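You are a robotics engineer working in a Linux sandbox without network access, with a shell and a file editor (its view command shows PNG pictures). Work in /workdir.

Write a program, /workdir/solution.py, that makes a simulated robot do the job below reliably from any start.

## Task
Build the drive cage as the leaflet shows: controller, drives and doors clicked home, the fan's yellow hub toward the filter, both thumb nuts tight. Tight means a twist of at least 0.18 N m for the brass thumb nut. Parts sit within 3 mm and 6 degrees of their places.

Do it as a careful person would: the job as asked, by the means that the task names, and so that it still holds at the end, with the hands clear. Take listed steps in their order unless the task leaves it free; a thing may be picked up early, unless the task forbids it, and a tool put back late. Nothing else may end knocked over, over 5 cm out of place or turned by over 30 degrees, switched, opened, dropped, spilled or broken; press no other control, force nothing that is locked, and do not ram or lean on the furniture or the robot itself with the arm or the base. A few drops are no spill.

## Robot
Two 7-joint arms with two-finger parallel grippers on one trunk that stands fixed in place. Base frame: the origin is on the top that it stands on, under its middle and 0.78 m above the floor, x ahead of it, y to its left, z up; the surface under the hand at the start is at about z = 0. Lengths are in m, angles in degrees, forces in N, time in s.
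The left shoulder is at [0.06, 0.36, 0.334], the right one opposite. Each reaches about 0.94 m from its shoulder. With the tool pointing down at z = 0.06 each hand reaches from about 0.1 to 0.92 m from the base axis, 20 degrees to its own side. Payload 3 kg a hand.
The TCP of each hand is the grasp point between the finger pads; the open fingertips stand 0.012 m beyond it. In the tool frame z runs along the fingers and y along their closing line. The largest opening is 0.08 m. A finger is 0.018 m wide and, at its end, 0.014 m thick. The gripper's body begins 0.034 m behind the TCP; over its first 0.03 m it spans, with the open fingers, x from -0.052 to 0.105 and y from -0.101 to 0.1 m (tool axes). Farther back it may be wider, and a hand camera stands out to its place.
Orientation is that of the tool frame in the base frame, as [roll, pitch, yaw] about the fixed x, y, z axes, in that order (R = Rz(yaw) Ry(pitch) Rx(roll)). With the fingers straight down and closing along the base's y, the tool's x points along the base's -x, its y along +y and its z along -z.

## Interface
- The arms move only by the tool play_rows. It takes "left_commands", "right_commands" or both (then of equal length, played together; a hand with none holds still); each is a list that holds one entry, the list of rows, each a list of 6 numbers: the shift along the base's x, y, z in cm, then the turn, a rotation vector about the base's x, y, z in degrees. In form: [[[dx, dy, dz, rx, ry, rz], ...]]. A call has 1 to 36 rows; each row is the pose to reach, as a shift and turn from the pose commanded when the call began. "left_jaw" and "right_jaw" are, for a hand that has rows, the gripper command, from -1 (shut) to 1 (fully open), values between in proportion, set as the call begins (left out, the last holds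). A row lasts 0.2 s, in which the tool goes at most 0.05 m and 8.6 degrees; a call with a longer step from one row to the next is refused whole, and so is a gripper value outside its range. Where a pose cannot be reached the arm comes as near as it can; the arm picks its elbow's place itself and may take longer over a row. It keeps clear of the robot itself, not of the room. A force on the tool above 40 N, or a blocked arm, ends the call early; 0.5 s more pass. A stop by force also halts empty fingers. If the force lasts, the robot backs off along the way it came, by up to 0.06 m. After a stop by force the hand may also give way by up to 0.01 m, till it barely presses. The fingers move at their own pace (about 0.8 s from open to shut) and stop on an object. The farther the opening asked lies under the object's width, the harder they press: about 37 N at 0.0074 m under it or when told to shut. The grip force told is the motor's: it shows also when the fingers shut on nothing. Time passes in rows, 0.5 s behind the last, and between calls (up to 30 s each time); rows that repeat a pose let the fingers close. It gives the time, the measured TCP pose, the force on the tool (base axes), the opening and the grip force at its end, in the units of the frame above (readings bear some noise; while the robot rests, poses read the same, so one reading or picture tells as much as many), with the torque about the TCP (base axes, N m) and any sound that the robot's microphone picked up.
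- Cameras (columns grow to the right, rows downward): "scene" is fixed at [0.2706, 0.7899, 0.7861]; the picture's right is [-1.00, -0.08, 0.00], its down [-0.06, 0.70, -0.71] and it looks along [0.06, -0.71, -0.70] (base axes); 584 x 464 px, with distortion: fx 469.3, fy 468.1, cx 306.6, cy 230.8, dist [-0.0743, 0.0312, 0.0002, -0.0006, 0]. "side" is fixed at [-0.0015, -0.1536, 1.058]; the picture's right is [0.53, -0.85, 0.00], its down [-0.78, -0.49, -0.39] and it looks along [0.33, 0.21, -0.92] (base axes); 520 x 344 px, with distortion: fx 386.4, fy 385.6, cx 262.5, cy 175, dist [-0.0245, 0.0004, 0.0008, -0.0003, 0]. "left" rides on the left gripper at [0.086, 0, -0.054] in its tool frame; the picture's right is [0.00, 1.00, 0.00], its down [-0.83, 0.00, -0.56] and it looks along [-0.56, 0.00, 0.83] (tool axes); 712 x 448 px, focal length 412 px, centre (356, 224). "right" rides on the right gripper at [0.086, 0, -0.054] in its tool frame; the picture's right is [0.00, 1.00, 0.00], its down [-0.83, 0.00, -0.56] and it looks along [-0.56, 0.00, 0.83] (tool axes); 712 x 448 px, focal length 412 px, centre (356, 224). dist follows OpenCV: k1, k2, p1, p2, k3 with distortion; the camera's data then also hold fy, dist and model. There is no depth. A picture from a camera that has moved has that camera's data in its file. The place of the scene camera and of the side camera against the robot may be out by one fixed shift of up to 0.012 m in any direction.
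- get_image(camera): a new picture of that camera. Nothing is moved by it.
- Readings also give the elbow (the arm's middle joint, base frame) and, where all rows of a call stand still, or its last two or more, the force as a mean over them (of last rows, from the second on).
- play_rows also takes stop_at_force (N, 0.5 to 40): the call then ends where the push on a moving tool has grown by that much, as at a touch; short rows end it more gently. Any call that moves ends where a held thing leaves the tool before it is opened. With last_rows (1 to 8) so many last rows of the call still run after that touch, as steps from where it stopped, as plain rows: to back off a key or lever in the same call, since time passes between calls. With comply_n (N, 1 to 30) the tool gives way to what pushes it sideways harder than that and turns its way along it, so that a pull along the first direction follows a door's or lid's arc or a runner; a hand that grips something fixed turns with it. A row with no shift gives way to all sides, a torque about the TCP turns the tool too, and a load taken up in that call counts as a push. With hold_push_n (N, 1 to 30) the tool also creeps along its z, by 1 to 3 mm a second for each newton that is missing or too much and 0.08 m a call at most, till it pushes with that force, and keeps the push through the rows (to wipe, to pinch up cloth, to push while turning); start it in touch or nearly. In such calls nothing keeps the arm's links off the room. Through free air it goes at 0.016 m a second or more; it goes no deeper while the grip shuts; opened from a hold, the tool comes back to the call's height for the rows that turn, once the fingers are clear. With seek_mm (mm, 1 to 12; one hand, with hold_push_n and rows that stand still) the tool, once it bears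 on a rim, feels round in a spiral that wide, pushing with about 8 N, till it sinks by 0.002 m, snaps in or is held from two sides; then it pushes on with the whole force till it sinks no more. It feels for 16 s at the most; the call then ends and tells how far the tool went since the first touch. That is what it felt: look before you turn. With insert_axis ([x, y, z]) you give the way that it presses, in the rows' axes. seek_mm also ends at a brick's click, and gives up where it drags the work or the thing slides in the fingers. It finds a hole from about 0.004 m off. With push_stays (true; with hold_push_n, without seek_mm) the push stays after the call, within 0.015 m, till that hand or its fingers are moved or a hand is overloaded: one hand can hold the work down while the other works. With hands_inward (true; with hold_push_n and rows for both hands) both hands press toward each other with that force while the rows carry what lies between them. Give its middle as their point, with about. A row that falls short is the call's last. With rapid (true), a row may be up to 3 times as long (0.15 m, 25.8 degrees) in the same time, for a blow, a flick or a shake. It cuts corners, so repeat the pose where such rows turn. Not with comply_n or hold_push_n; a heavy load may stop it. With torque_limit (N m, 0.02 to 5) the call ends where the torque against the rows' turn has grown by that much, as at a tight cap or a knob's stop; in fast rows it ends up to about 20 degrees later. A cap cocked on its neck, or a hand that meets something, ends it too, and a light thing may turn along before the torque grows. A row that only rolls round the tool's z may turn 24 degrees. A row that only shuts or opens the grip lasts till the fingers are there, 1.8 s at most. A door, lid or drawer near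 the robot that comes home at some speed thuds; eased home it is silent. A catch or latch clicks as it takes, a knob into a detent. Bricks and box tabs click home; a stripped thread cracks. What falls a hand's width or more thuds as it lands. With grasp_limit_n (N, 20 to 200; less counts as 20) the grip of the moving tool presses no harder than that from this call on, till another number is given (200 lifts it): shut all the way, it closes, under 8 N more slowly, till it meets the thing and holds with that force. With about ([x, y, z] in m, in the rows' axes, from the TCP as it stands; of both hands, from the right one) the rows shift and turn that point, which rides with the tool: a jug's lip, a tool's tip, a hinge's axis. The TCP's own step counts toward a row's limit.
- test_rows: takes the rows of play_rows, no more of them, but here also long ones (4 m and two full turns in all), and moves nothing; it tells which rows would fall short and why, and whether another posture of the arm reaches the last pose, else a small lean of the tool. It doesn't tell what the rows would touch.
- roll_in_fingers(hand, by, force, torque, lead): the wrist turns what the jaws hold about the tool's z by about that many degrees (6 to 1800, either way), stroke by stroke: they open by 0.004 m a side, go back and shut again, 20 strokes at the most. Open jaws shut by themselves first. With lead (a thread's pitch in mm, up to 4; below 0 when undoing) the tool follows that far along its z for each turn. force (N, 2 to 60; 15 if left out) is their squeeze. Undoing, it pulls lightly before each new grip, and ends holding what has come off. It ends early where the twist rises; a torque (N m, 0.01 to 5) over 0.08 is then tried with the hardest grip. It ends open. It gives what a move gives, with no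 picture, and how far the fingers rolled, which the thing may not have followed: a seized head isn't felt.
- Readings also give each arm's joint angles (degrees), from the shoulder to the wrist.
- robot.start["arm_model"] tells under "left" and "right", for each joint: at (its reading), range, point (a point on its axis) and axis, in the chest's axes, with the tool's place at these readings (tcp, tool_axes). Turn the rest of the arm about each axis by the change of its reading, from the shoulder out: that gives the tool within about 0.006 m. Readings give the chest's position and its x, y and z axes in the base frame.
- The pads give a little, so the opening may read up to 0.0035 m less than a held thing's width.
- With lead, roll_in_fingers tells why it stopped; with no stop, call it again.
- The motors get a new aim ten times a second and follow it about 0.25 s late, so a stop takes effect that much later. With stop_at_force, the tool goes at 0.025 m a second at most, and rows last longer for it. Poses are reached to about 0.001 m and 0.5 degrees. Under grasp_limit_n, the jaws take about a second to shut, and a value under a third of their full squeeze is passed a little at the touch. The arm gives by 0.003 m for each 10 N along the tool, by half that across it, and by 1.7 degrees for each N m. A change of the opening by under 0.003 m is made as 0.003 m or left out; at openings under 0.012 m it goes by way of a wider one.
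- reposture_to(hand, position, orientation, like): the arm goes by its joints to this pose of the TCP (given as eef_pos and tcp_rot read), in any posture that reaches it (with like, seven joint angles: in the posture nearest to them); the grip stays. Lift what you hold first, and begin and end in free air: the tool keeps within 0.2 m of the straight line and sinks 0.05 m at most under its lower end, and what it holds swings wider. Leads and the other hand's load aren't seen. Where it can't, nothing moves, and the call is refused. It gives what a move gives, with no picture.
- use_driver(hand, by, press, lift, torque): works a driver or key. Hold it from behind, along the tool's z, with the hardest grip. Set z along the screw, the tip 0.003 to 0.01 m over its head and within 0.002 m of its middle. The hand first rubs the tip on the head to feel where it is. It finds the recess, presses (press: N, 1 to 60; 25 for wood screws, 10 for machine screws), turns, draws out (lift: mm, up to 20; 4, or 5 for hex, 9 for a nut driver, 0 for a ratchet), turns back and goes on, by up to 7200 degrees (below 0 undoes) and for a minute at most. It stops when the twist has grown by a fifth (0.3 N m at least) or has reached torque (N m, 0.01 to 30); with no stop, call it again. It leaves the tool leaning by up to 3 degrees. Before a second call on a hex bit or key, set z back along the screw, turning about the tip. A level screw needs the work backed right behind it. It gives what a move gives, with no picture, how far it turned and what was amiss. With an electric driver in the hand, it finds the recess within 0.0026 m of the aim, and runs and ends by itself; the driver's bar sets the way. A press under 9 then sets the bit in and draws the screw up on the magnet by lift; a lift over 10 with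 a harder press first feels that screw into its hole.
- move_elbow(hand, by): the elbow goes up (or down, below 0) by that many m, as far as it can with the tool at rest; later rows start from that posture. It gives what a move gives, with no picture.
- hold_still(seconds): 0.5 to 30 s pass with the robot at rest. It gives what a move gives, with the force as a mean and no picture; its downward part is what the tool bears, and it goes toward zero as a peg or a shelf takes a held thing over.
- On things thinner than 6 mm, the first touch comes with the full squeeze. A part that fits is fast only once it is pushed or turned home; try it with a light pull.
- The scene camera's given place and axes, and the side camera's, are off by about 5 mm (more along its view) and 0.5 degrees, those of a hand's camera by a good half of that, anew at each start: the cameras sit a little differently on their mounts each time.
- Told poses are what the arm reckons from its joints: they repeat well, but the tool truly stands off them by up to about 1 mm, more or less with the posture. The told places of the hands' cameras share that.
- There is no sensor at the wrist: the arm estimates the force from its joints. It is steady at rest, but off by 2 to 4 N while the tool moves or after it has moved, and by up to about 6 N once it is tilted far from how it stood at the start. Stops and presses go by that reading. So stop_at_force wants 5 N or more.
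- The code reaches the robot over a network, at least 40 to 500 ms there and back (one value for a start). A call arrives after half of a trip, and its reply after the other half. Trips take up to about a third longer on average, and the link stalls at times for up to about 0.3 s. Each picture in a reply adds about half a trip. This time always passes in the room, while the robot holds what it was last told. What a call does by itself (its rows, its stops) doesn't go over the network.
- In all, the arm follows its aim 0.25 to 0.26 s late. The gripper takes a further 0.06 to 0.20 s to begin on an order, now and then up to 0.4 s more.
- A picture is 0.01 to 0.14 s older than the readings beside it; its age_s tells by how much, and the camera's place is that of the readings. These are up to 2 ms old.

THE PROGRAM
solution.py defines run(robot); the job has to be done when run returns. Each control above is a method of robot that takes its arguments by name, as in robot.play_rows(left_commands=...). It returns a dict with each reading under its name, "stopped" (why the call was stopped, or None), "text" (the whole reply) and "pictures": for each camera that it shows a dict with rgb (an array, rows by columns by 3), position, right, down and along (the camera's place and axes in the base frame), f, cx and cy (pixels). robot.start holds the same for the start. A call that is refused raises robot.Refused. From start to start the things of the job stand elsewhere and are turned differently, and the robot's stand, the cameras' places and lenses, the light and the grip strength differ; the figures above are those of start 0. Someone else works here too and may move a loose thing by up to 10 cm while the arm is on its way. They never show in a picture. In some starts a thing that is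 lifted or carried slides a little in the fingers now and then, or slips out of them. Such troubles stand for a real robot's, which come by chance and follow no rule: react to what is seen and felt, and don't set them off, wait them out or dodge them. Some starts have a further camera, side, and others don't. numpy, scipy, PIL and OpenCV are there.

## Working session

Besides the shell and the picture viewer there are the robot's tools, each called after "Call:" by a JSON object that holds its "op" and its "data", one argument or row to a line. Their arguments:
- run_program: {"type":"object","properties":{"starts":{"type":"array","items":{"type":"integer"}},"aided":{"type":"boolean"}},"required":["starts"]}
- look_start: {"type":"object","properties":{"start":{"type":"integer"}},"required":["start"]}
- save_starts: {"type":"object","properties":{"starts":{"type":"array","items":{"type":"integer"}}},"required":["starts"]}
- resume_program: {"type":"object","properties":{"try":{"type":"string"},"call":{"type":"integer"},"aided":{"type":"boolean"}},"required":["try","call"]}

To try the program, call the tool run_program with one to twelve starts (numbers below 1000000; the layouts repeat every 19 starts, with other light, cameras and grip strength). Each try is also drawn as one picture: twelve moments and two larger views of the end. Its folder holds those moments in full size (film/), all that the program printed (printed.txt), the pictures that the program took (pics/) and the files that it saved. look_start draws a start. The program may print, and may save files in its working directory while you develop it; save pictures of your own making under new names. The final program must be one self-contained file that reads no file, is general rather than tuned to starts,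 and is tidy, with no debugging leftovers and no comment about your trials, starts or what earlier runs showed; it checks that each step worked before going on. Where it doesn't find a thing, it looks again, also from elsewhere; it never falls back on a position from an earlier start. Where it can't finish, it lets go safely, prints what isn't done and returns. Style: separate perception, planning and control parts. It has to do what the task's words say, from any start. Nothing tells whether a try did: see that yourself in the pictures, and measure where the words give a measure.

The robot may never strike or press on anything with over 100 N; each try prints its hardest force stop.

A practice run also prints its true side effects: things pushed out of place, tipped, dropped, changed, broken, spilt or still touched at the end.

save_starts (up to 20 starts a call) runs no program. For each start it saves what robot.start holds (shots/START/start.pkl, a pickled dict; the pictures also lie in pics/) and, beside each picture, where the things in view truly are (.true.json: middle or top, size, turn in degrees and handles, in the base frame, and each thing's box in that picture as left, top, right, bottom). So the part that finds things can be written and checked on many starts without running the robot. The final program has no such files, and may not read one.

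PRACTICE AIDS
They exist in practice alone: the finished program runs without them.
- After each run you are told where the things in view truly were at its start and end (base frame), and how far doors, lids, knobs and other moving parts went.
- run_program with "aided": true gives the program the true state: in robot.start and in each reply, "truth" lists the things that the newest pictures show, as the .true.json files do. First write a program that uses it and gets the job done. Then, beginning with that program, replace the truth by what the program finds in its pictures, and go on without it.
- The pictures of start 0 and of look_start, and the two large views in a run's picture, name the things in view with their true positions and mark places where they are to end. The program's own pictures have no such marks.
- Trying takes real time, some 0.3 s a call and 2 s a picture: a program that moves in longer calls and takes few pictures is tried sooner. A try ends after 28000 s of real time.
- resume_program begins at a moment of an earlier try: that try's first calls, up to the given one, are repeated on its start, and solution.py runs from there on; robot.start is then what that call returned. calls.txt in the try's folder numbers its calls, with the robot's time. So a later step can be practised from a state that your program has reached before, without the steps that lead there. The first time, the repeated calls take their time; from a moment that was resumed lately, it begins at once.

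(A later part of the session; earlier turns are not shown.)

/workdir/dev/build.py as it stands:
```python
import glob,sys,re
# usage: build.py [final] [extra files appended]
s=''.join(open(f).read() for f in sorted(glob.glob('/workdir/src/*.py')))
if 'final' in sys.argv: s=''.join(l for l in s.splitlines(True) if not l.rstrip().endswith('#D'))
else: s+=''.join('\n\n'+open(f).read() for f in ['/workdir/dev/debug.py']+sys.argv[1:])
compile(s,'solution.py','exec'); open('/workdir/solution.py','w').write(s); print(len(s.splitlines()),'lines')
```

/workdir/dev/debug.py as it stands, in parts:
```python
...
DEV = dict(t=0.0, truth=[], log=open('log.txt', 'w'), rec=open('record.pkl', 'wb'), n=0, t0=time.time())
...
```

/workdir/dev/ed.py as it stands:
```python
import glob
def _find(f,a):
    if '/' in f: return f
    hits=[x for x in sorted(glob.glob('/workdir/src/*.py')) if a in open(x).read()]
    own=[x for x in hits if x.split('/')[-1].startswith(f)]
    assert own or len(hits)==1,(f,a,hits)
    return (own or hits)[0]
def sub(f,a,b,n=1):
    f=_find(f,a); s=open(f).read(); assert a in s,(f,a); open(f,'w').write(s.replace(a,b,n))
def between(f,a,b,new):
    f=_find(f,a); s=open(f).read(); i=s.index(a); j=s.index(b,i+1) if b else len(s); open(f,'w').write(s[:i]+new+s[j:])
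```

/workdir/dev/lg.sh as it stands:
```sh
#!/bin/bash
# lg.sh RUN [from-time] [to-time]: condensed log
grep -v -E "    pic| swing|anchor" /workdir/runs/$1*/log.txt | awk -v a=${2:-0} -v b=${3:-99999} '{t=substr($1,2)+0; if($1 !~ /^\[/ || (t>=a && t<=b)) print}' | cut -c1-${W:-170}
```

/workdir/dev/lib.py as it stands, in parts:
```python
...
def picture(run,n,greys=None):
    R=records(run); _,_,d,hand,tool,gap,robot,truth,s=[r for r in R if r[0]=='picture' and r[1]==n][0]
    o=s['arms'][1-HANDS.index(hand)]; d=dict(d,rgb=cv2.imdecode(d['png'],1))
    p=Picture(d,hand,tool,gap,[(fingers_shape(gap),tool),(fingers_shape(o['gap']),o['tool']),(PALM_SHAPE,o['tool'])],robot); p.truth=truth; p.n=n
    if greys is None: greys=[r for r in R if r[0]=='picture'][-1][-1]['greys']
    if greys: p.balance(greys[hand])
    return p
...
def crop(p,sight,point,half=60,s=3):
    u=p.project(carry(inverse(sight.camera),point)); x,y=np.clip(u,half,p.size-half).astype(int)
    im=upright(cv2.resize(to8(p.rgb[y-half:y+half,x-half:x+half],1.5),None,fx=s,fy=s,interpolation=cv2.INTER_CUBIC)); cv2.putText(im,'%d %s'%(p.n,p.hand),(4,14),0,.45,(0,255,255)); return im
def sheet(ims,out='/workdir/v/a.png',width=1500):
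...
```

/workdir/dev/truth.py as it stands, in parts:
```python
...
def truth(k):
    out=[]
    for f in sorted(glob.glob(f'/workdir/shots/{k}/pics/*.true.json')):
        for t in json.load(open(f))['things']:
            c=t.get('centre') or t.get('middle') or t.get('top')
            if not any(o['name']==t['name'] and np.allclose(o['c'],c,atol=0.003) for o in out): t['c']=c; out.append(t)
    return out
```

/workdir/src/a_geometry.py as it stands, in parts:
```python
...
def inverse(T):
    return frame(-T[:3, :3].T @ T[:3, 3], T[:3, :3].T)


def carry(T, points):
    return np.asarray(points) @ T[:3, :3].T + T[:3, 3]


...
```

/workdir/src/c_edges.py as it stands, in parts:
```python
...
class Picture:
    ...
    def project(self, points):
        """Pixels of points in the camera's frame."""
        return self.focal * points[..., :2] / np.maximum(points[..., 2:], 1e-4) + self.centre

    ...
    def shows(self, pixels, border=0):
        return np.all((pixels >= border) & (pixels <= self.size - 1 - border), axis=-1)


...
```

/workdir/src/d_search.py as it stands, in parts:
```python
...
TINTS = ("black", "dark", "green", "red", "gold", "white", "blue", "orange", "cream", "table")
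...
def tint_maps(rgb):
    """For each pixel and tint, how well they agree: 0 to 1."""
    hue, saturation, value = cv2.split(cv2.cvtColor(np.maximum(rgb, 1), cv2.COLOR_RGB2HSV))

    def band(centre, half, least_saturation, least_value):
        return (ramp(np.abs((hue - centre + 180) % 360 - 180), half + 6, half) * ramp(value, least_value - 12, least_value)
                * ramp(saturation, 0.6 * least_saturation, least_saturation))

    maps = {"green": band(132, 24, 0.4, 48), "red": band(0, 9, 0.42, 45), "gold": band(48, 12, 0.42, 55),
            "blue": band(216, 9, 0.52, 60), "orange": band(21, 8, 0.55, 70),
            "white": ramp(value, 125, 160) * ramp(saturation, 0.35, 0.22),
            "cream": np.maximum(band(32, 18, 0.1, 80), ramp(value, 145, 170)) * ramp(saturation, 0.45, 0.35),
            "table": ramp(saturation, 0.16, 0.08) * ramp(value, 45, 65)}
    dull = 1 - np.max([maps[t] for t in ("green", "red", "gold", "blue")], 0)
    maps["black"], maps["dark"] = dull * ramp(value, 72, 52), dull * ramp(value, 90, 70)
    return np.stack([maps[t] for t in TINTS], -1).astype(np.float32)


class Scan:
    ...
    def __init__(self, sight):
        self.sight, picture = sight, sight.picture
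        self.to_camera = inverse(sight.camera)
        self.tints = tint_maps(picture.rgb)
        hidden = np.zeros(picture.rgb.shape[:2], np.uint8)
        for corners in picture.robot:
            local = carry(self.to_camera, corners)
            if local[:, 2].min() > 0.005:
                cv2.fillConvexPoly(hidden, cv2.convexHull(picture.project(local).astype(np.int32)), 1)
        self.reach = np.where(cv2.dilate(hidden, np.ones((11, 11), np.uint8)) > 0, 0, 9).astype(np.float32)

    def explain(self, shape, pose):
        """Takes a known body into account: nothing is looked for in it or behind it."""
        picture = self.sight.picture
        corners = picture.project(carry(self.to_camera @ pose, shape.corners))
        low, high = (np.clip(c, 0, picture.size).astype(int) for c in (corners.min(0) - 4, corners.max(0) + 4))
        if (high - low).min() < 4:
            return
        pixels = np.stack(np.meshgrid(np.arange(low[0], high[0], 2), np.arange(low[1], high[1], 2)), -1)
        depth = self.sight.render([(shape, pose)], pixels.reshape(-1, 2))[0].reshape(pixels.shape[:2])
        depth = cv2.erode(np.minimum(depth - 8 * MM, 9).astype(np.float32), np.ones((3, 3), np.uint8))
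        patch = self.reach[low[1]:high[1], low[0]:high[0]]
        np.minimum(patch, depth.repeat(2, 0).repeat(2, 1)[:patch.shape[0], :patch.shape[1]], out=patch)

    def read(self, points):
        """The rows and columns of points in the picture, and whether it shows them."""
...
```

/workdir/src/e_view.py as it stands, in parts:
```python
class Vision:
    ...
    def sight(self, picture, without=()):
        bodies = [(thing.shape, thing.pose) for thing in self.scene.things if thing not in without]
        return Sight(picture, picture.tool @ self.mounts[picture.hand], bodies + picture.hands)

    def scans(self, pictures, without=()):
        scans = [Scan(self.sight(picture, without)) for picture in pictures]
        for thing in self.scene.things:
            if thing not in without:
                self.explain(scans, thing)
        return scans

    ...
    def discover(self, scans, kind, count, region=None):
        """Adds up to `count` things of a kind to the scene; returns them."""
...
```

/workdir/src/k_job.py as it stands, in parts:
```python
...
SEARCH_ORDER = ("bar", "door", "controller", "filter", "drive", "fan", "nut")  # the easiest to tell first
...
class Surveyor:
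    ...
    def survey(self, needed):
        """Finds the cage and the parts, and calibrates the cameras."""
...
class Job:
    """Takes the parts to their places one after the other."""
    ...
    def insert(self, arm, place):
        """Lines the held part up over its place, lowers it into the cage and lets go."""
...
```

```bash
cd /workdir && W=190 dev/lg.sh 023 | grep -v "truth\|track" | tail -90
```

```text
[133 75]     door 0.82 <564.4 -10.1 10.8|132.9 -87.6 -109.8> err [-0.6 -0.1 -0.2] yaw -155.0 tilt 90
[133 75]     door 0.78 <187.3 66.6 11.0|156.1 -89.1 -156.3> err [-0.7  0.6  0. ] yaw -179.0 tilt 90
[133 75]     door 0.78 <188.0 -88.4 10.8|80.6 -88.9 -89.2> err [-0.   0.6 -0.2] yaw 173.0 tilt 90
[133 75]     door 0.76 <417.0 231.4 10.6|171.8 -88.2 -47.3> err [ 0.  -0.6 -0.4] yaw -55.0 tilt 90
[133 75]     controller 0.32 <325.6 537.5 62.9|0.1 -0.2 -105.8> err [-1.4 -1.5 -0.1] yaw -106.0 tilt 1
[133 75]     filter 0.62 <336.8 573.9 70.2|-0.1 -0.1 -106.4> err [-0.2 -0.1 -1.8] yaw -106.0 tilt 0
[133 75]     drive 0.41 <293.0 423.4 58.0|-0.1 -0.2 -106.2> err [-1.  -0.6 -0. ] yaw -106.0 tilt 0
[133 75]     drive 0.31 <301.2 452.6 58.1|-0.1 -0.1 -106.1> err [-0.8 -0.4  0.1] yaw -106.0 tilt 0
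[133 75]     drive 0.44 <318.1 509.9 58.0|-0.0 -0.2 -106.0> err [ 0.1 -1.1 -0. ] yaw -106.0 tilt 0
[133 75]     drive 0.40 <309.4 481.3 58.2|-0.2 -0.1 -105.9> err [-0.6 -0.7  0.2] yaw -106.0 tilt 0
[133 75]     fan 0.66 <277.6 -178.7 43.1|0.1 0.5 -91.3> err [0.6 0.3 0.1] yaw -92.0 tilt 0
[133 75]     nut 0.82 <134.2 -234.2 6.0|2.8 -0.6 15.1> err [-0.8  0.8 -1. ] yaw 66.0 tilt 0
[133 75]     nut 0.72 <468.1 126.7 6.1|-0.4 4.2 0.8> err [ 0.1 -0.3 -0.9] yaw 16.0 tilt 0
[133 75]     drive rest 0.81 <314.3 499.0 -0.2|-0.0 0.0 -105.9> 
[133 75]     fan rest 0.94 <279.6 -101.1 -1.0|0.0 -0.0 -91.7> 
[133 75]     bar rest 0.90 <390.0 -104.7 -1.1|0.0 0.0 -89.9> 
[133 75] === fill bar 0.00
[133 75] pick bar right <409.7 -105.3 18.9|0.3 -0.2 90.1> hold <0.0 0.0 4.0|180.0 0.0 180.0> 0.03
[152 80]  grip 17.50 18.00 [-0.3 -0.6 -1.1]
[162 85]  observer <312.1 349.7 324.9|-179.9 20.7 89.9>
[162 86]  held 0.91 271 <1.7 0.7 0.8|0.1 -0.1 -0.0>
[168 89]  held 0.95 269 <0.0 -0.3 0.4|-0.0 -0.1 0.2>
[168 89]  miss 0.90 <0.1 -0.5 0.3|0.0 -0.2 0.0>
[172 90]  lowered 1.42 -0.00 [-0.2 -0.1  1.7]
[176 93]  check (0.97990475768335, 561) <-0.6 0.2 0.1|0.2 -0.1 0.1>
[176 93] === fill nut -100.00
[176 93] pick nut right <468.1 126.7 6.1|-0.4 4.2 0.8> hold <0.0 0.0 10.0|180.0 0.0 180.0> 0.04
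[194 98]  grip 23.40 25.60 [ 0.9  1.  -0.2]
[208 104]  observer <431.3 399.8 325.0|180.0 20.8 45.2>
[208 106]  held 0.79 73 <-1.7 1.3 0.1|0.3 -0.2 0.3>
[213 110]  held 0.73 60 <-0.2 -0.4 0.0|-0.6 0.5 0.0>
[213 110]  miss 0.64 <-0.2 0.2 -0.4|-0.6 0.7 0.1>
[218 112]  lowered 6.20 5.00 [0.  2.2 2. ]
[257 127]    ! roll_in_fingers  {'fingers rolled': 540.0, 'strokes': 4} [1.  0.7 1.6] [1.7 0.4 1.5]
[257 127]  roll  None <312.8 279.8 161.8|-179.9 0.7 179.0>
[259 129]  check (0.8147450849447023, 114) <-0.1 -0.1 4.5|-1.0 -0.3 -0.4>
[331 152]    ! roll_in_fingers  {'fingers rolled': 940.0, 'strokes': 6} [ 0.6  1.4 -0.8] [ 0.6  1.8 -0.4]
[331 152]  roll  None <312.5 279.5 161.2|-179.7 0.8 140.1>
[335 154]  check (0.8742137960727699, 66) <0.1 -0.4 2.1|-0.5 0.8 0.0>
[400 176]    ! roll_in_fingers the twist at the wrist rose to the torque asked for {'fingers rolled': 700.0, 'strokes': 6} [ 0.6  1.5 -0.9] [0.9 1.3 1.5]
[400 176]  roll  the twist at the wrist rose to the torque asked for <312.4 280.1 159.7|-178.9 0.6 -119.0>
[400 177] TIGHT [(-4.0, 0.15)] [ 52.5  36.7  19.2  93.9 -16.   51.7  17.1]
[405 179] gripped [(-4.0, 0.15)] 0.02 [0.08, 0.1, -0.1] 32.30
[407 180] turned 0 -81.00 -80.20 [(-4.0, 0.15)] [-0.01, 0.21, 0.15]
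[408 181] turned 1 -83.00 -82.40 [(-4.0, 0.15)] [-0.21, 0.17, 0.27]
[410 182] turned 2 -85.00 -84.40 [(-5.0, 0.15)] [-0.02, 0.07, 0.13]
[412 183] turned 3 -87.00 -86.30 [(-5.0, 0.15)] [-0.12, 0.25, 0.02]
[413 185] turned 4 -89.00 -88.50 [(-6.0, 0.15)] [0.08, 0.44, 0.19]
[415 186] turned 5 -91.00 -90.20 [(-6.0, 0.15)] [0.34, 0.49, 0.21]
[416 187] turned 6 -93.00 -92.30 [(-6.0, 0.15)] [0.18, 0.29, 0.1]
[418 189] turned 7 -95.00 -94.50 [(-6.0, 0.15)] [0.17, 0.25, 0.18]
[419 190] turned 8 -103.00 -102.60 [(-7.0, 0.15)] [0.06, -0.02, 0.12]
[421 191] turned 9 -111.00 -110.90 [(-6.0, 0.15)] [0.2, 0.37, -0.02]
[422 193] turned 10 -119.00 -118.50 [(-6.0, 0.15)] [0.1, 0.08, 0.11]
[424 194] turned 11 -127.00 -126.30 [(-11.0, 0.15)] [0.04, 0.12, 0.38]
[426 195] turned 12 -135.00 -134.20 [(-11.0, 0.15)] [-0.26, 0.22, 0.22]
[427 196] turned 13 -143.00 -142.40 [(-11.0, 0.15)] [0.02, 0.11, 0.15]
[429 197] turned 14 -151.00 -150.80 [(-11.0, 0.15)] [-0.23, -0.16, -0.02]
[430 199] turned 15 -159.00 -158.70 [(-11.0, 0.15)] [-0.05, 0.01, -0.07]
[435 203]  check (0.9500451020367885, 75) <0.0 -0.1 -0.1|-0.9 -0.4 -0.4>
[435 203] === fill nut 100.00
[435 206] pick nut left <134.2 -234.2 6.0|2.8 -0.6 15.1> hold <0.3 0.6 15.1|177.7 21.9 29.2> 0.04
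[440 206] TROUBLE there is no free way for the left arm
[440 206] === fill nut 100.00
[442 209] pick nut left <134.2 -234.2 6.0|2.8 -0.6 15.1> hold <-2.7 -4.5 11.4|179.0 22.8 59.6> 0.04
[442 209] TROUBLE there is no free way for the left arm
[442 209] === fill nut 100.00
[448 213] pick nut left <134.2 -234.2 6.0|2.8 -0.6 15.1> hold <0.3 0.6 15.1|177.7 21.9 29.2> 0.04
[448 213] TROUBLE there is no free way for the left arm
[448 213] === fill nut 100.00
[453 216] pick nut left <134.2 -234.2 6.0|2.8 -0.6 15.1> hold <-2.7 -4.5 11.4|179.0 22.8 59.6> 0.04
[453 216] TROUBLE there is no free way for the left arm
[453 216] === fill nut 100.00
[458 220] pick nut left <134.2 -234.2 6.0|2.8 -0.6 15.1> hold <0.3 0.6 15.1|177.7 21.9 29.2> 0.04
[458 220] TROUBLE there is no free way for the left arm
[458 220] === fill nut 100.00
[464 223] pick nut left <134.2 -234.2 6.0|2.8 -0.6 15.1> hold <-2.7 -4.5 11.4|179.0 22.8 59.6> 0.04
[464 223] TROUBLE there is no free way for the left arm
[464 223] === fill nut 100.00
[469 227] pick nut left <134.2 -234.2 6.0|2.8 -0.6 15.1> hold <0.3 0.6 15.1|177.7 21.9 29.2> 0.04
[469 227] TROUBLE there is no free way for the left arm
[469 227] === fill nut 100.00
[474 230] pick nut left <134.2 -234.2 6.0|2.8 -0.6 15.1> hold <-2.7 -4.5 11.4|179.0 22.8 59.6> 0.04
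[474 230] TROUBLE there is no free way for the left arm
[474 230] === fill nut 100.00
[479 234] pick nut left <134.2 -234.2 6.0|2.8 -0.6 15.1> hold <0.3 0.6 15.1|177.7 21.9 29.2> 0.04
[479 234] TROUBLE there is no free way for the left arm
[479 234] === fill nut 100.00
[485 237] pick nut left <134.2 -234.2 6.0|2.8 -0.6 15.1> hold <-2.7 -4.5 11.4|179.0 22.8 59.6> 0.04
[485 237] TROUBLE there is no free way for the left arm
```

```bash
cd /workdir && cat dev/truth.py; python3 - <<'E'
import sys; sys.path.insert(0,'dev')
from truth import truth
for k in range(19):
    T=truth(k); 
    if k==0: print(T[0] if isinstance(T,list) else T)
    print(k,' '.join('%s(%d,%d,%d|%d,%d)'%(t['name'].split()[-1][:2],*[round(c*1e3) for c in t['centre']],t['yaw'],t['tilt']) for t in T if t['name'].split()[-1] in('door','nut','frame','leaflet','bar','fan','board')))
E
```

```text
import json,glob,numpy as np
def truth(k):
    out=[]
    for f in sorted(glob.glob(f'/workdir/shots/{k}/pics/*.true.json')):
        for t in json.load(open(f))['things']:
            c=t.get('centre') or t.get('middle') or t.get('top')
            if not any(o['name']==t['name'] and np.allclose(o['c'],c,atol=0.003) for o in out): t['c']=c; out.append(t)
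    return out
{'name': 'cage fan', 'centre': [0.305, -0.248, 0.043], 'size': [0.015, 0.07, 0.07], 'yaw': -73.0, 'tilt': 0, 'foot_top_z': [0.008, 0.078], 'c': [0.305, -0.248, 0.043]}
0 fa(305,-248,43|-73,0) ba(463,-129,19|-96,0) do(512,170,11|-63,90) do(229,133,11|138,90) do(232,-307,11|63,90) do(466,66,11|-8,90) nu(179,45,7|-82,0) nu(532,-161,7|-49,0) bo(373,430,63|-97,1) le(695,67,133|-89,0)
1 fa(277,-179,43|-92,0) ba(410,-105,19|-90,0) do(565,-10,11|-155,90) do(417,232,11|-55,90) do(188,-89,11|173,90) do(188,66,11|-179,90) nu(468,127,7|16,0) nu(135,-235,7|66,0) bo(327,539,63|-106,1) fr(290,180,83|-90,0)
2 fa(315,-328,43|-90,0) ba(458,-297,19|-88,0) do(233,-10,11|-96,90) do(500,-73,11|108,90) do(355,-420,11|168,90) do(193,-245,11|-90,90) nu(528,-255,7|-36,0) nu(331,-113,7|52,0) bo(253,360,63|-96,1) le(709,-52,133|-96,0)
3 fa(281,-347,43|-86,0) ba(410,-305,19|-90,0) do(481,-281,11|97,90) do(138,-66,11|7,90) do(174,-249,13|130,35) do(65,-90,11|-131,90) nu(228,-436,7|76,0) nu(485,-228,7|30,0) bo(371,264,63|-55,1) le(657,51,133|-94,0)
4 fa(280,-354,43|-89,0) ba(432,-286,19|-102,0) do(157,-140,11|-51,90) do(163,16,11|57,90) do(428,-37,11|109,90) do(408,-110,11|-75,90) nu(369,-320,15|-160,0) nu(198,-67,7|72,0) bo(359,331,63|-54,1) le(604,-77,133|-93,0)
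5 fa(192,-186,43|-112,0) ba(447,-191,19|-104,0) do(568,-16,11|-52,90) do(187,-101,18|70,115) do(550,-175,11|-1,90) do(185,-236,11|61,90) nu(511,174,7|54,0) nu(461,122,7|125,0) bo(335,466,63|-85,1)
6 fa(315,-428,43|-90,0) ba(484,-325,19|-89,0) do(284,-522,11|-126,90) do(342,-224,13|-98,35) do(242,-201,11|-88,90) do(203,-435,11|-115,90) nu(220,-82,7|-43,0) nu(593,-363,7|40,0) bo(254,266,63|-88,1) fr(340,-70,83|-90,0)
7 fa(325,-326,43|-91,0) ba(455,-228,19|-90,0) do(503,38,11|-157,90) do(202,-297,11|20,90) do(304,-395,11|-110,90) do(220,30,11|-72,90) nu(439,-69,7|-95,0) nu(515,-156,7|71,0) bo(231,350,63|-63,1) le(669,110,133|-89,0)
8 fa(381,-322,43|-85,0) ba(532,-250,19|-88,0) do(194,-66,11|-165,90) do(476,-339,19|-171,90) do(506,-84,11|107,90) do(392,-430,11|-137,90) nu(437,20,7|-26,0) nu(465,-255,10|-121,41) bo(441,372,63|-109,1) le(690,91,133|-85,0)
9 fa(231,-291,43|-87,0) ba(360,-205,19|-90,0) do(134,-98,11|0,90) do(388,100,11|51,90) do(433,-225,11|87,90) do(131,-23,11|-60,90) nu(464,-175,7|111,0) nu(397,-28,7|98,0) bo(356,373,63|-98,1) le(557,77,133|-93,0)
10 fa(324,-346,43|-92,0) ba(459,-248,19|-90,0) do(447,-8,11|20,90) do(532,-200,11|1,90) do(517,-49,11|137,90) do(194,-264,11|107,90) nu(618,-270,7|29,0) nu(599,-188,7|36,0) bo(420,350,63|-125,1) le(677,165,133|-92,0)
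11 fa(144,-193,43|-122,0) ba(400,-148,19|-87,0) do(452,162,11|92,90) do(508,-270,11|-28,90) do(107,-95,11|14,90) do(546,-38,11|22,90) nu(477,-28,7|27,0) nu(272,-323,7|-36,0) bo(248,420,63|-55,1) le(665,265,133|-80,0)
12 fa(265,-228,43|-90,0) ba(410,-155,19|-90,0) do(387,74,11|14,90) do(307,-61,20|14,87) do(178,-143,11|-10,90) do(463,-121,11|-9,90) nu(526,-205,7|146,0) nu(368,-332,7|-1,0) bo(333,437,63|-125,1) le(616,115,133|-90,0)
13 fa(193,-249,43|-121,0) ba(469,-106,19|-86,0) do(394,-265,11|159,90) do(428,99,11|-152,90) do(229,-5,11|-54,90) do(331,-39,13|-105,35) nu(571,13,7|13,0) nu(558,-89,7|36,0) bo(349,463,63|-64,1) le(724,79,133|-90,0)
14 fa(176,-206,43|-91,0) ba(349,-289,19|-75,0) do(511,-247,11|-126,90) do(46,-157,11|-74,90) do(484,-159,11|96,90) do(467,17,11|-170,90) nu(390,1,7|21,0) nu(467,-107,7|157,0) bo(267,337,63|-80,1) le(639,115,133|-94,0)
15 fa(319,-315,43|-89,0) ba(460,-205,19|-90,0) do(541,37,11|-66,90) do(512,-22,11|-88,90) do(229,-160,11|17,90) do(203,117,11|-7,90) nu(541,-93,7|81,0) nu(537,-223,7|-149,0) bo(280,393,63|-115,1) fr(340,80,83|-90,0) le(711,159,133|-89,0)
16 fa(335,-348,43|-85,0) ba(474,-221,19|-87,0) do(458,-60,11|-98,90) do(247,0,11|161,90) do(273,-424,11|-28,90) do(195,-137,11|83,90) nu(434,-317,15|-96,0) nu(197,-80,7|-37,0) bo(232,371,63|-78,1) le(712,58,133|-91,0)
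17 fa(310,-347,43|-82,0) ba(451,-284,19|-92,0) do(467,83,11|171,90) do(219,59,11|-115,90) do(274,-212,20|99,86) do(473,-97,11|-94,90) nu(250,-123,7|-78,0) nu(520,-163,7|-91,0) bo(241,348,63|-91,1) le(685,5,133|-93,0)
18 fa(254,-346,43|-95,0) ba(460,-255,19|-90,0) do(528,-150,11|-157,90) do(465,64,11|174,90) do(551,-243,11|-75,90) do(157,-52,11|125,90) nu(302,-434,7|-23,0) nu(434,-105,7|-142,0) bo(358,311,63|-53,1) le(652,143,133|-89,0)
```

```bash
cd /workdir && cat > dev/x_survey.py <<'E'
def leaflet_none(self):
    self.surveyor.survey([place.kind for place in self.places]); raise SystemExit
Job.build = leaflet_none
E
python3 dev/build.py dev/x_survey.py
```

```text
2404 lines
```

Call:
{"op": "run_program", "data": {
  "starts": [2,3,4,5,6,7,8,9,10],
  "aided": true
}}

```text
start 2: the simulator could not run this start; take another

start 3: the simulator could not run this start; take another

start 4: the program ran to its end; ended at 105 s after 55 calls; force stops 0; side effects: none; picture: runs/024_start4/film.png
truly, at the start (base frame, m): cage fan middle [0.28, -0.354, 0.043], turned -89.0 degrees; dust filter middle [0.337, 0.36, 0.072], turned -54.0 degrees; lock bar middle [0.432, -0.286, 0.019], turned -102.0 degrees; slim drive middle [0.429, 0.234, 0.058], turned -54.0 degrees; slim drive middle [0.412, 0.259, 0.058], turned -54.0 degrees; slim drive middle [0.394, 0.283, 0.058], turned -54.0 degrees; slim drive middle [0.376, 0.307, 0.058], turned -54.0 degrees; bay door middle [0.157, -0.14, 0.011], turned -51.0 degrees; bay door middle [0.163, 0.016, 0.011], turned 57.0 degrees; bay door middle [0.428, -0.037, 0.011], turned 109.0 degrees; bay door middle [0.408, -0.11, 0.011], turned -75.0 degrees; brass thumb nut middle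 [0.369, -0.32, 0.015], turned -160.0 degrees; brass thumb nut middle [0.198, -0.067, 0.007], turned 72.0 degrees; controller board middle [0.359, 0.331, 0.063], turned -54.0 degrees; drive cage leaflet middle [0.604, -0.077, 0.133], turned -93.0 degrees; drive rest middle [0.383, 0.297, 0.014], turned -54.0 degrees
truly, at the end (base frame, m): cage fan middle [0.28, -0.354, 0.043], turned -89.0 degrees; dust filter middle [0.337, 0.36, 0.072], turned -54.0 degrees; lock bar middle [0.432, -0.286, 0.019], turned -102.0 degrees; slim drive middle [0.429, 0.234, 0.058], turned -54.0 degrees; slim drive middle [0.412, 0.259, 0.058], turned -54.0 degrees; slim drive middle [0.394, 0.283, 0.058], turned -54.0 degrees; slim drive middle [0.376, 0.307, 0.058], turned -54.0 degrees; bay door middle [0.157, -0.14, 0.011], turned -51.0 degrees; bay door middle [0.163, 0.016, 0.011], turned 57.0 degrees; bay door middle [0.428, -0.037, 0.011], turned 109.0 degrees; bay door middle [0.408, -0.11, 0.011], turned -75.0 degrees; brass thumb nut middle [0.369, -0.32, 0.015], turned -160.0 degrees; brass thumb nut middle [0.198, -0.067, 0.007], turned 72.0 degrees; controller board middle [0.359, 0.331, 0.063], turned -54.0 degrees; drive rest middle [0.383, 0.297, 0.014], turned -54.0 degrees; drive cage frame middle [0.29, 0.03, 0.083], turned -90.0 degrees
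real time 609 s, robot 104 s, 26 pictures

start 5: the program did not end by itself; ended at 65 s after 34 calls; force stops 0; side effects: none; picture: runs/024_start5/film.png
truly, at the start (base frame, m): cage fan middle [0.192, -0.186, 0.043], turned -112.0 degrees; dust filter middle [0.332, 0.502, 0.072], turned -85.0 degrees; lock bar middle [0.447, -0.191, 0.019], turned -104.0 degrees; slim drive middle [0.347, 0.347, 0.058], turned -85.0 degrees; slim drive middle [0.344, 0.377, 0.058], turned -85.0 degrees; slim drive middle [0.341, 0.407, 0.058], turned -85.0 degrees; slim drive middle [0.338, 0.437, 0.058], turned -85.0 degrees; bay door middle [0.568, -0.016, 0.011], turned -52.0 degrees; bay door middle [0.187, -0.101, 0.018], turned 70.0 degrees; bay door middle [0.55, -0.175, 0.011], turned -1.0 degrees; bay door middle [0.185, -0.236, 0.011], turned 61.0 degrees; brass thumb nut middle [0.511, 0.174, 0.007], turned 54.0 degrees; brass thumb nut middle [0.461, 0.122, 0.007], turned 125.0 degrees; controller board middle [0.335, 0.466, 0.063], turned -85.0 degrees; lock bar rest middle [0.427, -0.186, 0.008], turned -104.0 degrees; drive rest middle [0.339, 0.425, 0.014], turned -85.0 degrees
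truly, at the end (base frame, m): cage fan middle [0.192, -0.186, 0.043], turned -112.0 degrees; dust filter middle [0.332, 0.502, 0.072], turned -85.0 degrees; lock bar middle [0.447, -0.191, 0.019], turned -104.0 degrees; slim drive middle [0.347, 0.347, 0.058], turned -85.0 degrees; slim drive middle [0.344, 0.377, 0.058], turned -85.0 degrees; slim drive middle [0.341, 0.407, 0.058], turned -85.0 degrees; slim drive middle [0.338, 0.437, 0.058], turned -85.0 degrees; bay door middle [0.568, -0.016, 0.011], turned -52.0 degrees; bay door middle [0.187, -0.101, 0.018], turned 70.0 degrees; bay door middle [0.55, -0.175, 0.011], turned -1.0 degrees; bay door middle [0.185, -0.236, 0.011], turned 61.0 degrees; brass thumb nut middle [0.511, 0.174, 0.007], turned 54.0 degrees; brass thumb nut middle [0.461, 0.122, 0.007], turned 125.0 degrees; controller board middle [0.335, 0.466, 0.063], turned -85.0 degrees; drive cage frame middle [0.34, 0.13, 0.083], turned -90.0 degrees; drive rest middle [0.339, 0.425, 0.014], turned -85.0 degrees

start 6: the simulator could not run this start; take another

start 7: the simulator could not run this start; take another

start 8: the simulator could not run this start; take another

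start 9: the simulator could not run this start; take another

start 10: the simulator could not run this start; take another
```

```bash
cd /workdir; free -m; df -h /workdir /tmp | tail -2; ps aux --sort=-rss | head -6 | cut -c1-150; ls runs | grep 024; for d in runs/024*; do echo $d $(ls $d | tr '\n' ' ') $(tail -1 $d/log.txt 2>/dev/null | cut -c1-60); done; dmesg 2>/dev/null | tail -5; cat /sys/fs/cgroup/memory.events 2>/dev/null; du -sh runs
```

```text
               total        used        free      shared  buff/cache   available
Mem:            3984         351        3460          13         391        3632
Swap:              0           0           0
/dev/vda        252G  2.5G   79G   4% /
/dev/vda        252G  2.5G   79G   4% /
USER       PID %CPU %MEM    VSZ   RSS TTY      STAT START   TIME COMMAND
root         1  0.3  0.3  66784 14352 ?        S<Ll 00:16   0:27 /process_api --firecracker-init --addr 0.0.0.0:2024 --max-ws-buffer-size 32768 --bloc
agent     7428  0.0  0.1   7112  4200 ?        R    02:32   0:00 ps aux --sort=-rss
agent      444  0.0  0.0   6068  3304 ?        Ss   00:16   0:00 bash /dev/fd/3
agent     7421  0.0  0.0   6068  3300 ?        S    02:32   0:00 bash /dev/fd/3
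024_start10
024_start2
024_start3
024_start4
024_start5
024_start6
024_start7
024_start8
024_start9
runs/024_start10 log.txt pics printed.txt record.pkl solution.py start.pkl [55 52] mount right <-1.4 1.0 0.9|0.0 0.1 0.1> cage <340.1 2
runs/024_start2 log.txt pics printed.txt record.pkl solution.py start.pkl [54 42] mount right <-0.7 1.6 0.5|0.1 0.4 0.1> cage <340.4 2
runs/024_start3 log.txt pics printed.txt record.pkl solution.py start.pkl [63 50] mount right <-2.4 -3.2 -3.1|0.1 0.0 0.2> cage <289.9
runs/024_start4 calls.txt film film.png log.txt pics printed.txt record.pkl solution.py start.pkl [104 609] bar rest 0.79 <412.1 -281.0 -0.5|-0.0 0.1 -102
runs/024_start5 calls.txt film film.png log.txt pics printed.txt record.pkl solution.py start.pkl [64 49] mount right <3.2 0.3 -2.9|0.2 -0.1 0.1> cage <339.8
runs/024_start6 log.txt pics printed.txt record.pkl solution.py start.pkl [66 52] mount right <3.9 -0.1 -2.5|0.3 0.2 -0.3> cage <340.0
runs/024_start7 log.txt pics printed.txt record.pkl solution.py start.pkl [57 45] mount right <-1.5 -0.5 -5.7|0.1 -0.1 0.3> cage <339.
runs/024_start8 log.txt pics printed.txt record.pkl solution.py start.pkl [56 165] mount right <-0.5 3.0 -0.1|-0.1 -0.1 -0.3> cage <34
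runs/024_start9 log.txt pics printed.txt record.pkl solution.py start.pkl [53 49] mount right <0.7 2.2 -4.1|0.2 -0.0 -0.1> cage <240.2
1.1G	runs
```

```bash
cd /workdir && python3 - <<'E'
import sys; sys.path.insert(0,'dev')
from ed import *
sub('d_','''"""For each pixel and tint, how well they agree: 0 to 1."""''','''"""For each pixel and tint, how well they agree: 0 to 255."""''')
sub('d_','''np.stack([maps[t] for t in TINTS], -1).astype(np.float32)''','''np.stack([(255 * maps[t]).astype(np.uint8) for t in TINTS], -1)''')
sub('d_','''        self.tints = tint_maps(picture.rgb)''','''        self.maps = tint_maps(picture.rgb)''')
sub('d_','''> 0, 0, 9).astype(np.float32)''','''> 0, 0, 9).astype(np.float16)''')
sub('d_','''        np.minimum(patch, depth.repeat(2, 0).repeat(2, 1)[:patch.shape[0], :patch.shape[1]], out=patch)
''','''        patch[:] = np.minimum(patch, depth.repeat(2, 0).repeat(2, 1)[:patch.shape[0], :patch.shape[1]])

    def tint(self, at, index):
        """How well the pixels at some rows and columns agree with a tint: 0 to 1."""
        return self.maps[(*at, index)] / 255
''')
import re
for f in ('src/d_search.py','src/e_scene.py'):
    s=open(f).read(); s=re.sub(r'scan\.tints\[\(\*at, (TINTS\.index\("\w+"\)|self\.tints\[keys\]|self\.mark_tint)\)\]',r'scan.tint(at, \1)',s); open(f,'w').write(s)
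E
grep -n "scan.tints" src/*.py; cat > dev/t_survey.py <<'E'
exec(open('/workdir/dev/lib.py').read())
import resource
DEV['log']=open('/dev/null','w')
for run in sys.argv[1:]:
    t0=time.process_time()
    j,ps=survey_state(run); sc=j.vision.scans(ps); need=[p.kind for p in j.places]
    for kind in SEARCH_ORDER: j.vision.discover(sc,kind,need.count(kind))
    print(run,len(ps),match_truth(j.scene.things,[t for p in ps for t in p.truth]),'| %.0fs %dMB'%(time.process_time()-t0,resource.getrusage(0).ru_maxrss//1024),flush=True)
    del j,ps,sc
E
export OMP_NUM_THREADS=1; python3 dev/t_survey.py 023 024_start2 024_start3 024_start4 024_start5 > /tmp/o1 & python3 dev/t_survey.py 024_start6 024_start7 024_start8 024_start9 024_start10 > /tmp/o2; wait; cat /tmp/o1 /tmp/o2
```

```text
023 16 ba0.93 do0.82 do0.78 do0.78 do0.76 co0.32 fi0.62 dr0.41 dr0.31 dr0.44 dr0.40 fa0.66 nu0.82 nu0.72 | 29s 268MB
024_start2 16 ba0.95 do0.85 do0.84 do0.73 do0.72 co0.35 dr0.37 dr0.35 dr0.32 dr0.29 fa0.64 nu0.78 nu0.63 MISS-filter(257,396,72|0) | 22s 268MB
024_start3 16 ba0.97 do0.91 do0.83 do0.79 do0.78 co0.47 fi0.75 dr0.50 dr0.42 dr0.41 dr0.38 FALSE-fan0.27(347,304,41|1) nu0.80 nu0.73 MISS-fan(281,-347,43|0) | 24s 273MB
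024_start4 16 ba0.92 do0.84 do0.81 do0.81 do0.78 co0.39 fi0.85 dr0.43 dr0.43 dr0.42 dr0.41 fa0.73 nu0.80 nu0.71 | 26s 275MB
024_start5 16 ba0.96 do0.86 do0.82 do0.67 do0.50 co0.30 fi0.81 dr0.37 dr0.35 dr0.28 dr0.26 FALSE-fan0.64(328,489,45|1) nu0.70 nu0.67 MISS-fan(192,-186,43|0) | 28s 275MB
024_start6 16 ba0.95 do0.86 do0.85 do0.77 do0.76 FALSE-controller0.33(254,274,62|1) fi0.83 dr0.49 dr0.45 dr0.39 dr0.35 FALSE-fan0.40(254,188,45|0) nu0.80 nu0.71 MISS-fan(315,-428,43|0) MISS-board(254,266,63|1) | 29s 263MB
024_start7 16 ba0.97 do0.88 do0.83 do0.76 do0.74 co0.41 FALSE-filter0.31(183,366,70|0) dr0.46 dr0.37 dr0.44 dr0.35 FALSE-fan0.32(267,286,42|0) nu0.83 nu0.81 MISS-fan(325,-326,43|0) MISS-filter(214,383,72|0) | 26s 266MB
024_start8 16 ba0.91 do0.89 do0.87 do0.86 do0.82 co0.26 dr0.45 dr0.44 dr0.35 dr0.34 fa0.60 nu0.64 nu0.52 MISS-filter(453,406,72|0) | 23s 273MB
024_start9 16 ba0.96 do0.89 do0.86 do0.80 do0.78 co0.23 fi0.75 dr0.41 dr0.31 dr0.32 dr0.48 FALSE-fan0.27(355,396,44|0) nu0.85 nu0.75 MISS-fan(231,-291,43|0) | 30s 273MB
024_start10 16 ba0.88 do0.89 do0.82 do0.81 do0.81 co0.36 fi0.85 dr0.45 dr0.39 dr0.36 dr0.34 FALSE-fan0.37(366,291,35|0) nu0.79 MISS-fan(324,-346,43|0) MISS-nut(618,-270,7|0) | 24s 276MB
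```

```bash
cd /workdir && cat > /tmp/a.py <<'E'
exec(open('/workdir/dev/lib.py').read())
DEV['log']=open('/dev/null','w')
ims=[]
for run,name in (('024_start3','cage fan'),('024_start5','cage fan'),('024_start6','cage fan'),('024_start2','dust filter'),('024_start8','dust filter'),('024_start10','brass thumb nut')):
    j,ps=survey_state(run); T=[t for p in ps for t in p.truth if t['name']==name]; c=np.array(max(T,key=lambda t:t['centre'][0]-t['centre'][1])['centre']); row=[]
    for p in ps:
        s=j.vision.sight(p); l=carry(inverse(s.camera),c); u=p.project(l)
        if l[2]>0 and p.shows(u,5): row.append(crop(p,s,c,62,2))
    print(run,len(row),c)
    row=row[:6]; ims+=row+[np.zeros((248,248,3),np.uint8)]*(6-len(row))
sheet(ims)
E
OMP_NUM_THREADS=1 python3 /tmp/a.py
```

```text
024_start3 4 [ 0.28 -0.35  0.04]
024_start5 6 [ 0.19 -0.19  0.04]
024_start6 4 [ 0.32 -0.43  0.04]
024_start2 3 [0.26 0.4  0.07]
024_start8 3 [0.45 0.41 0.07]
024_start10 6 [ 0.62 -0.27  0.01]
```

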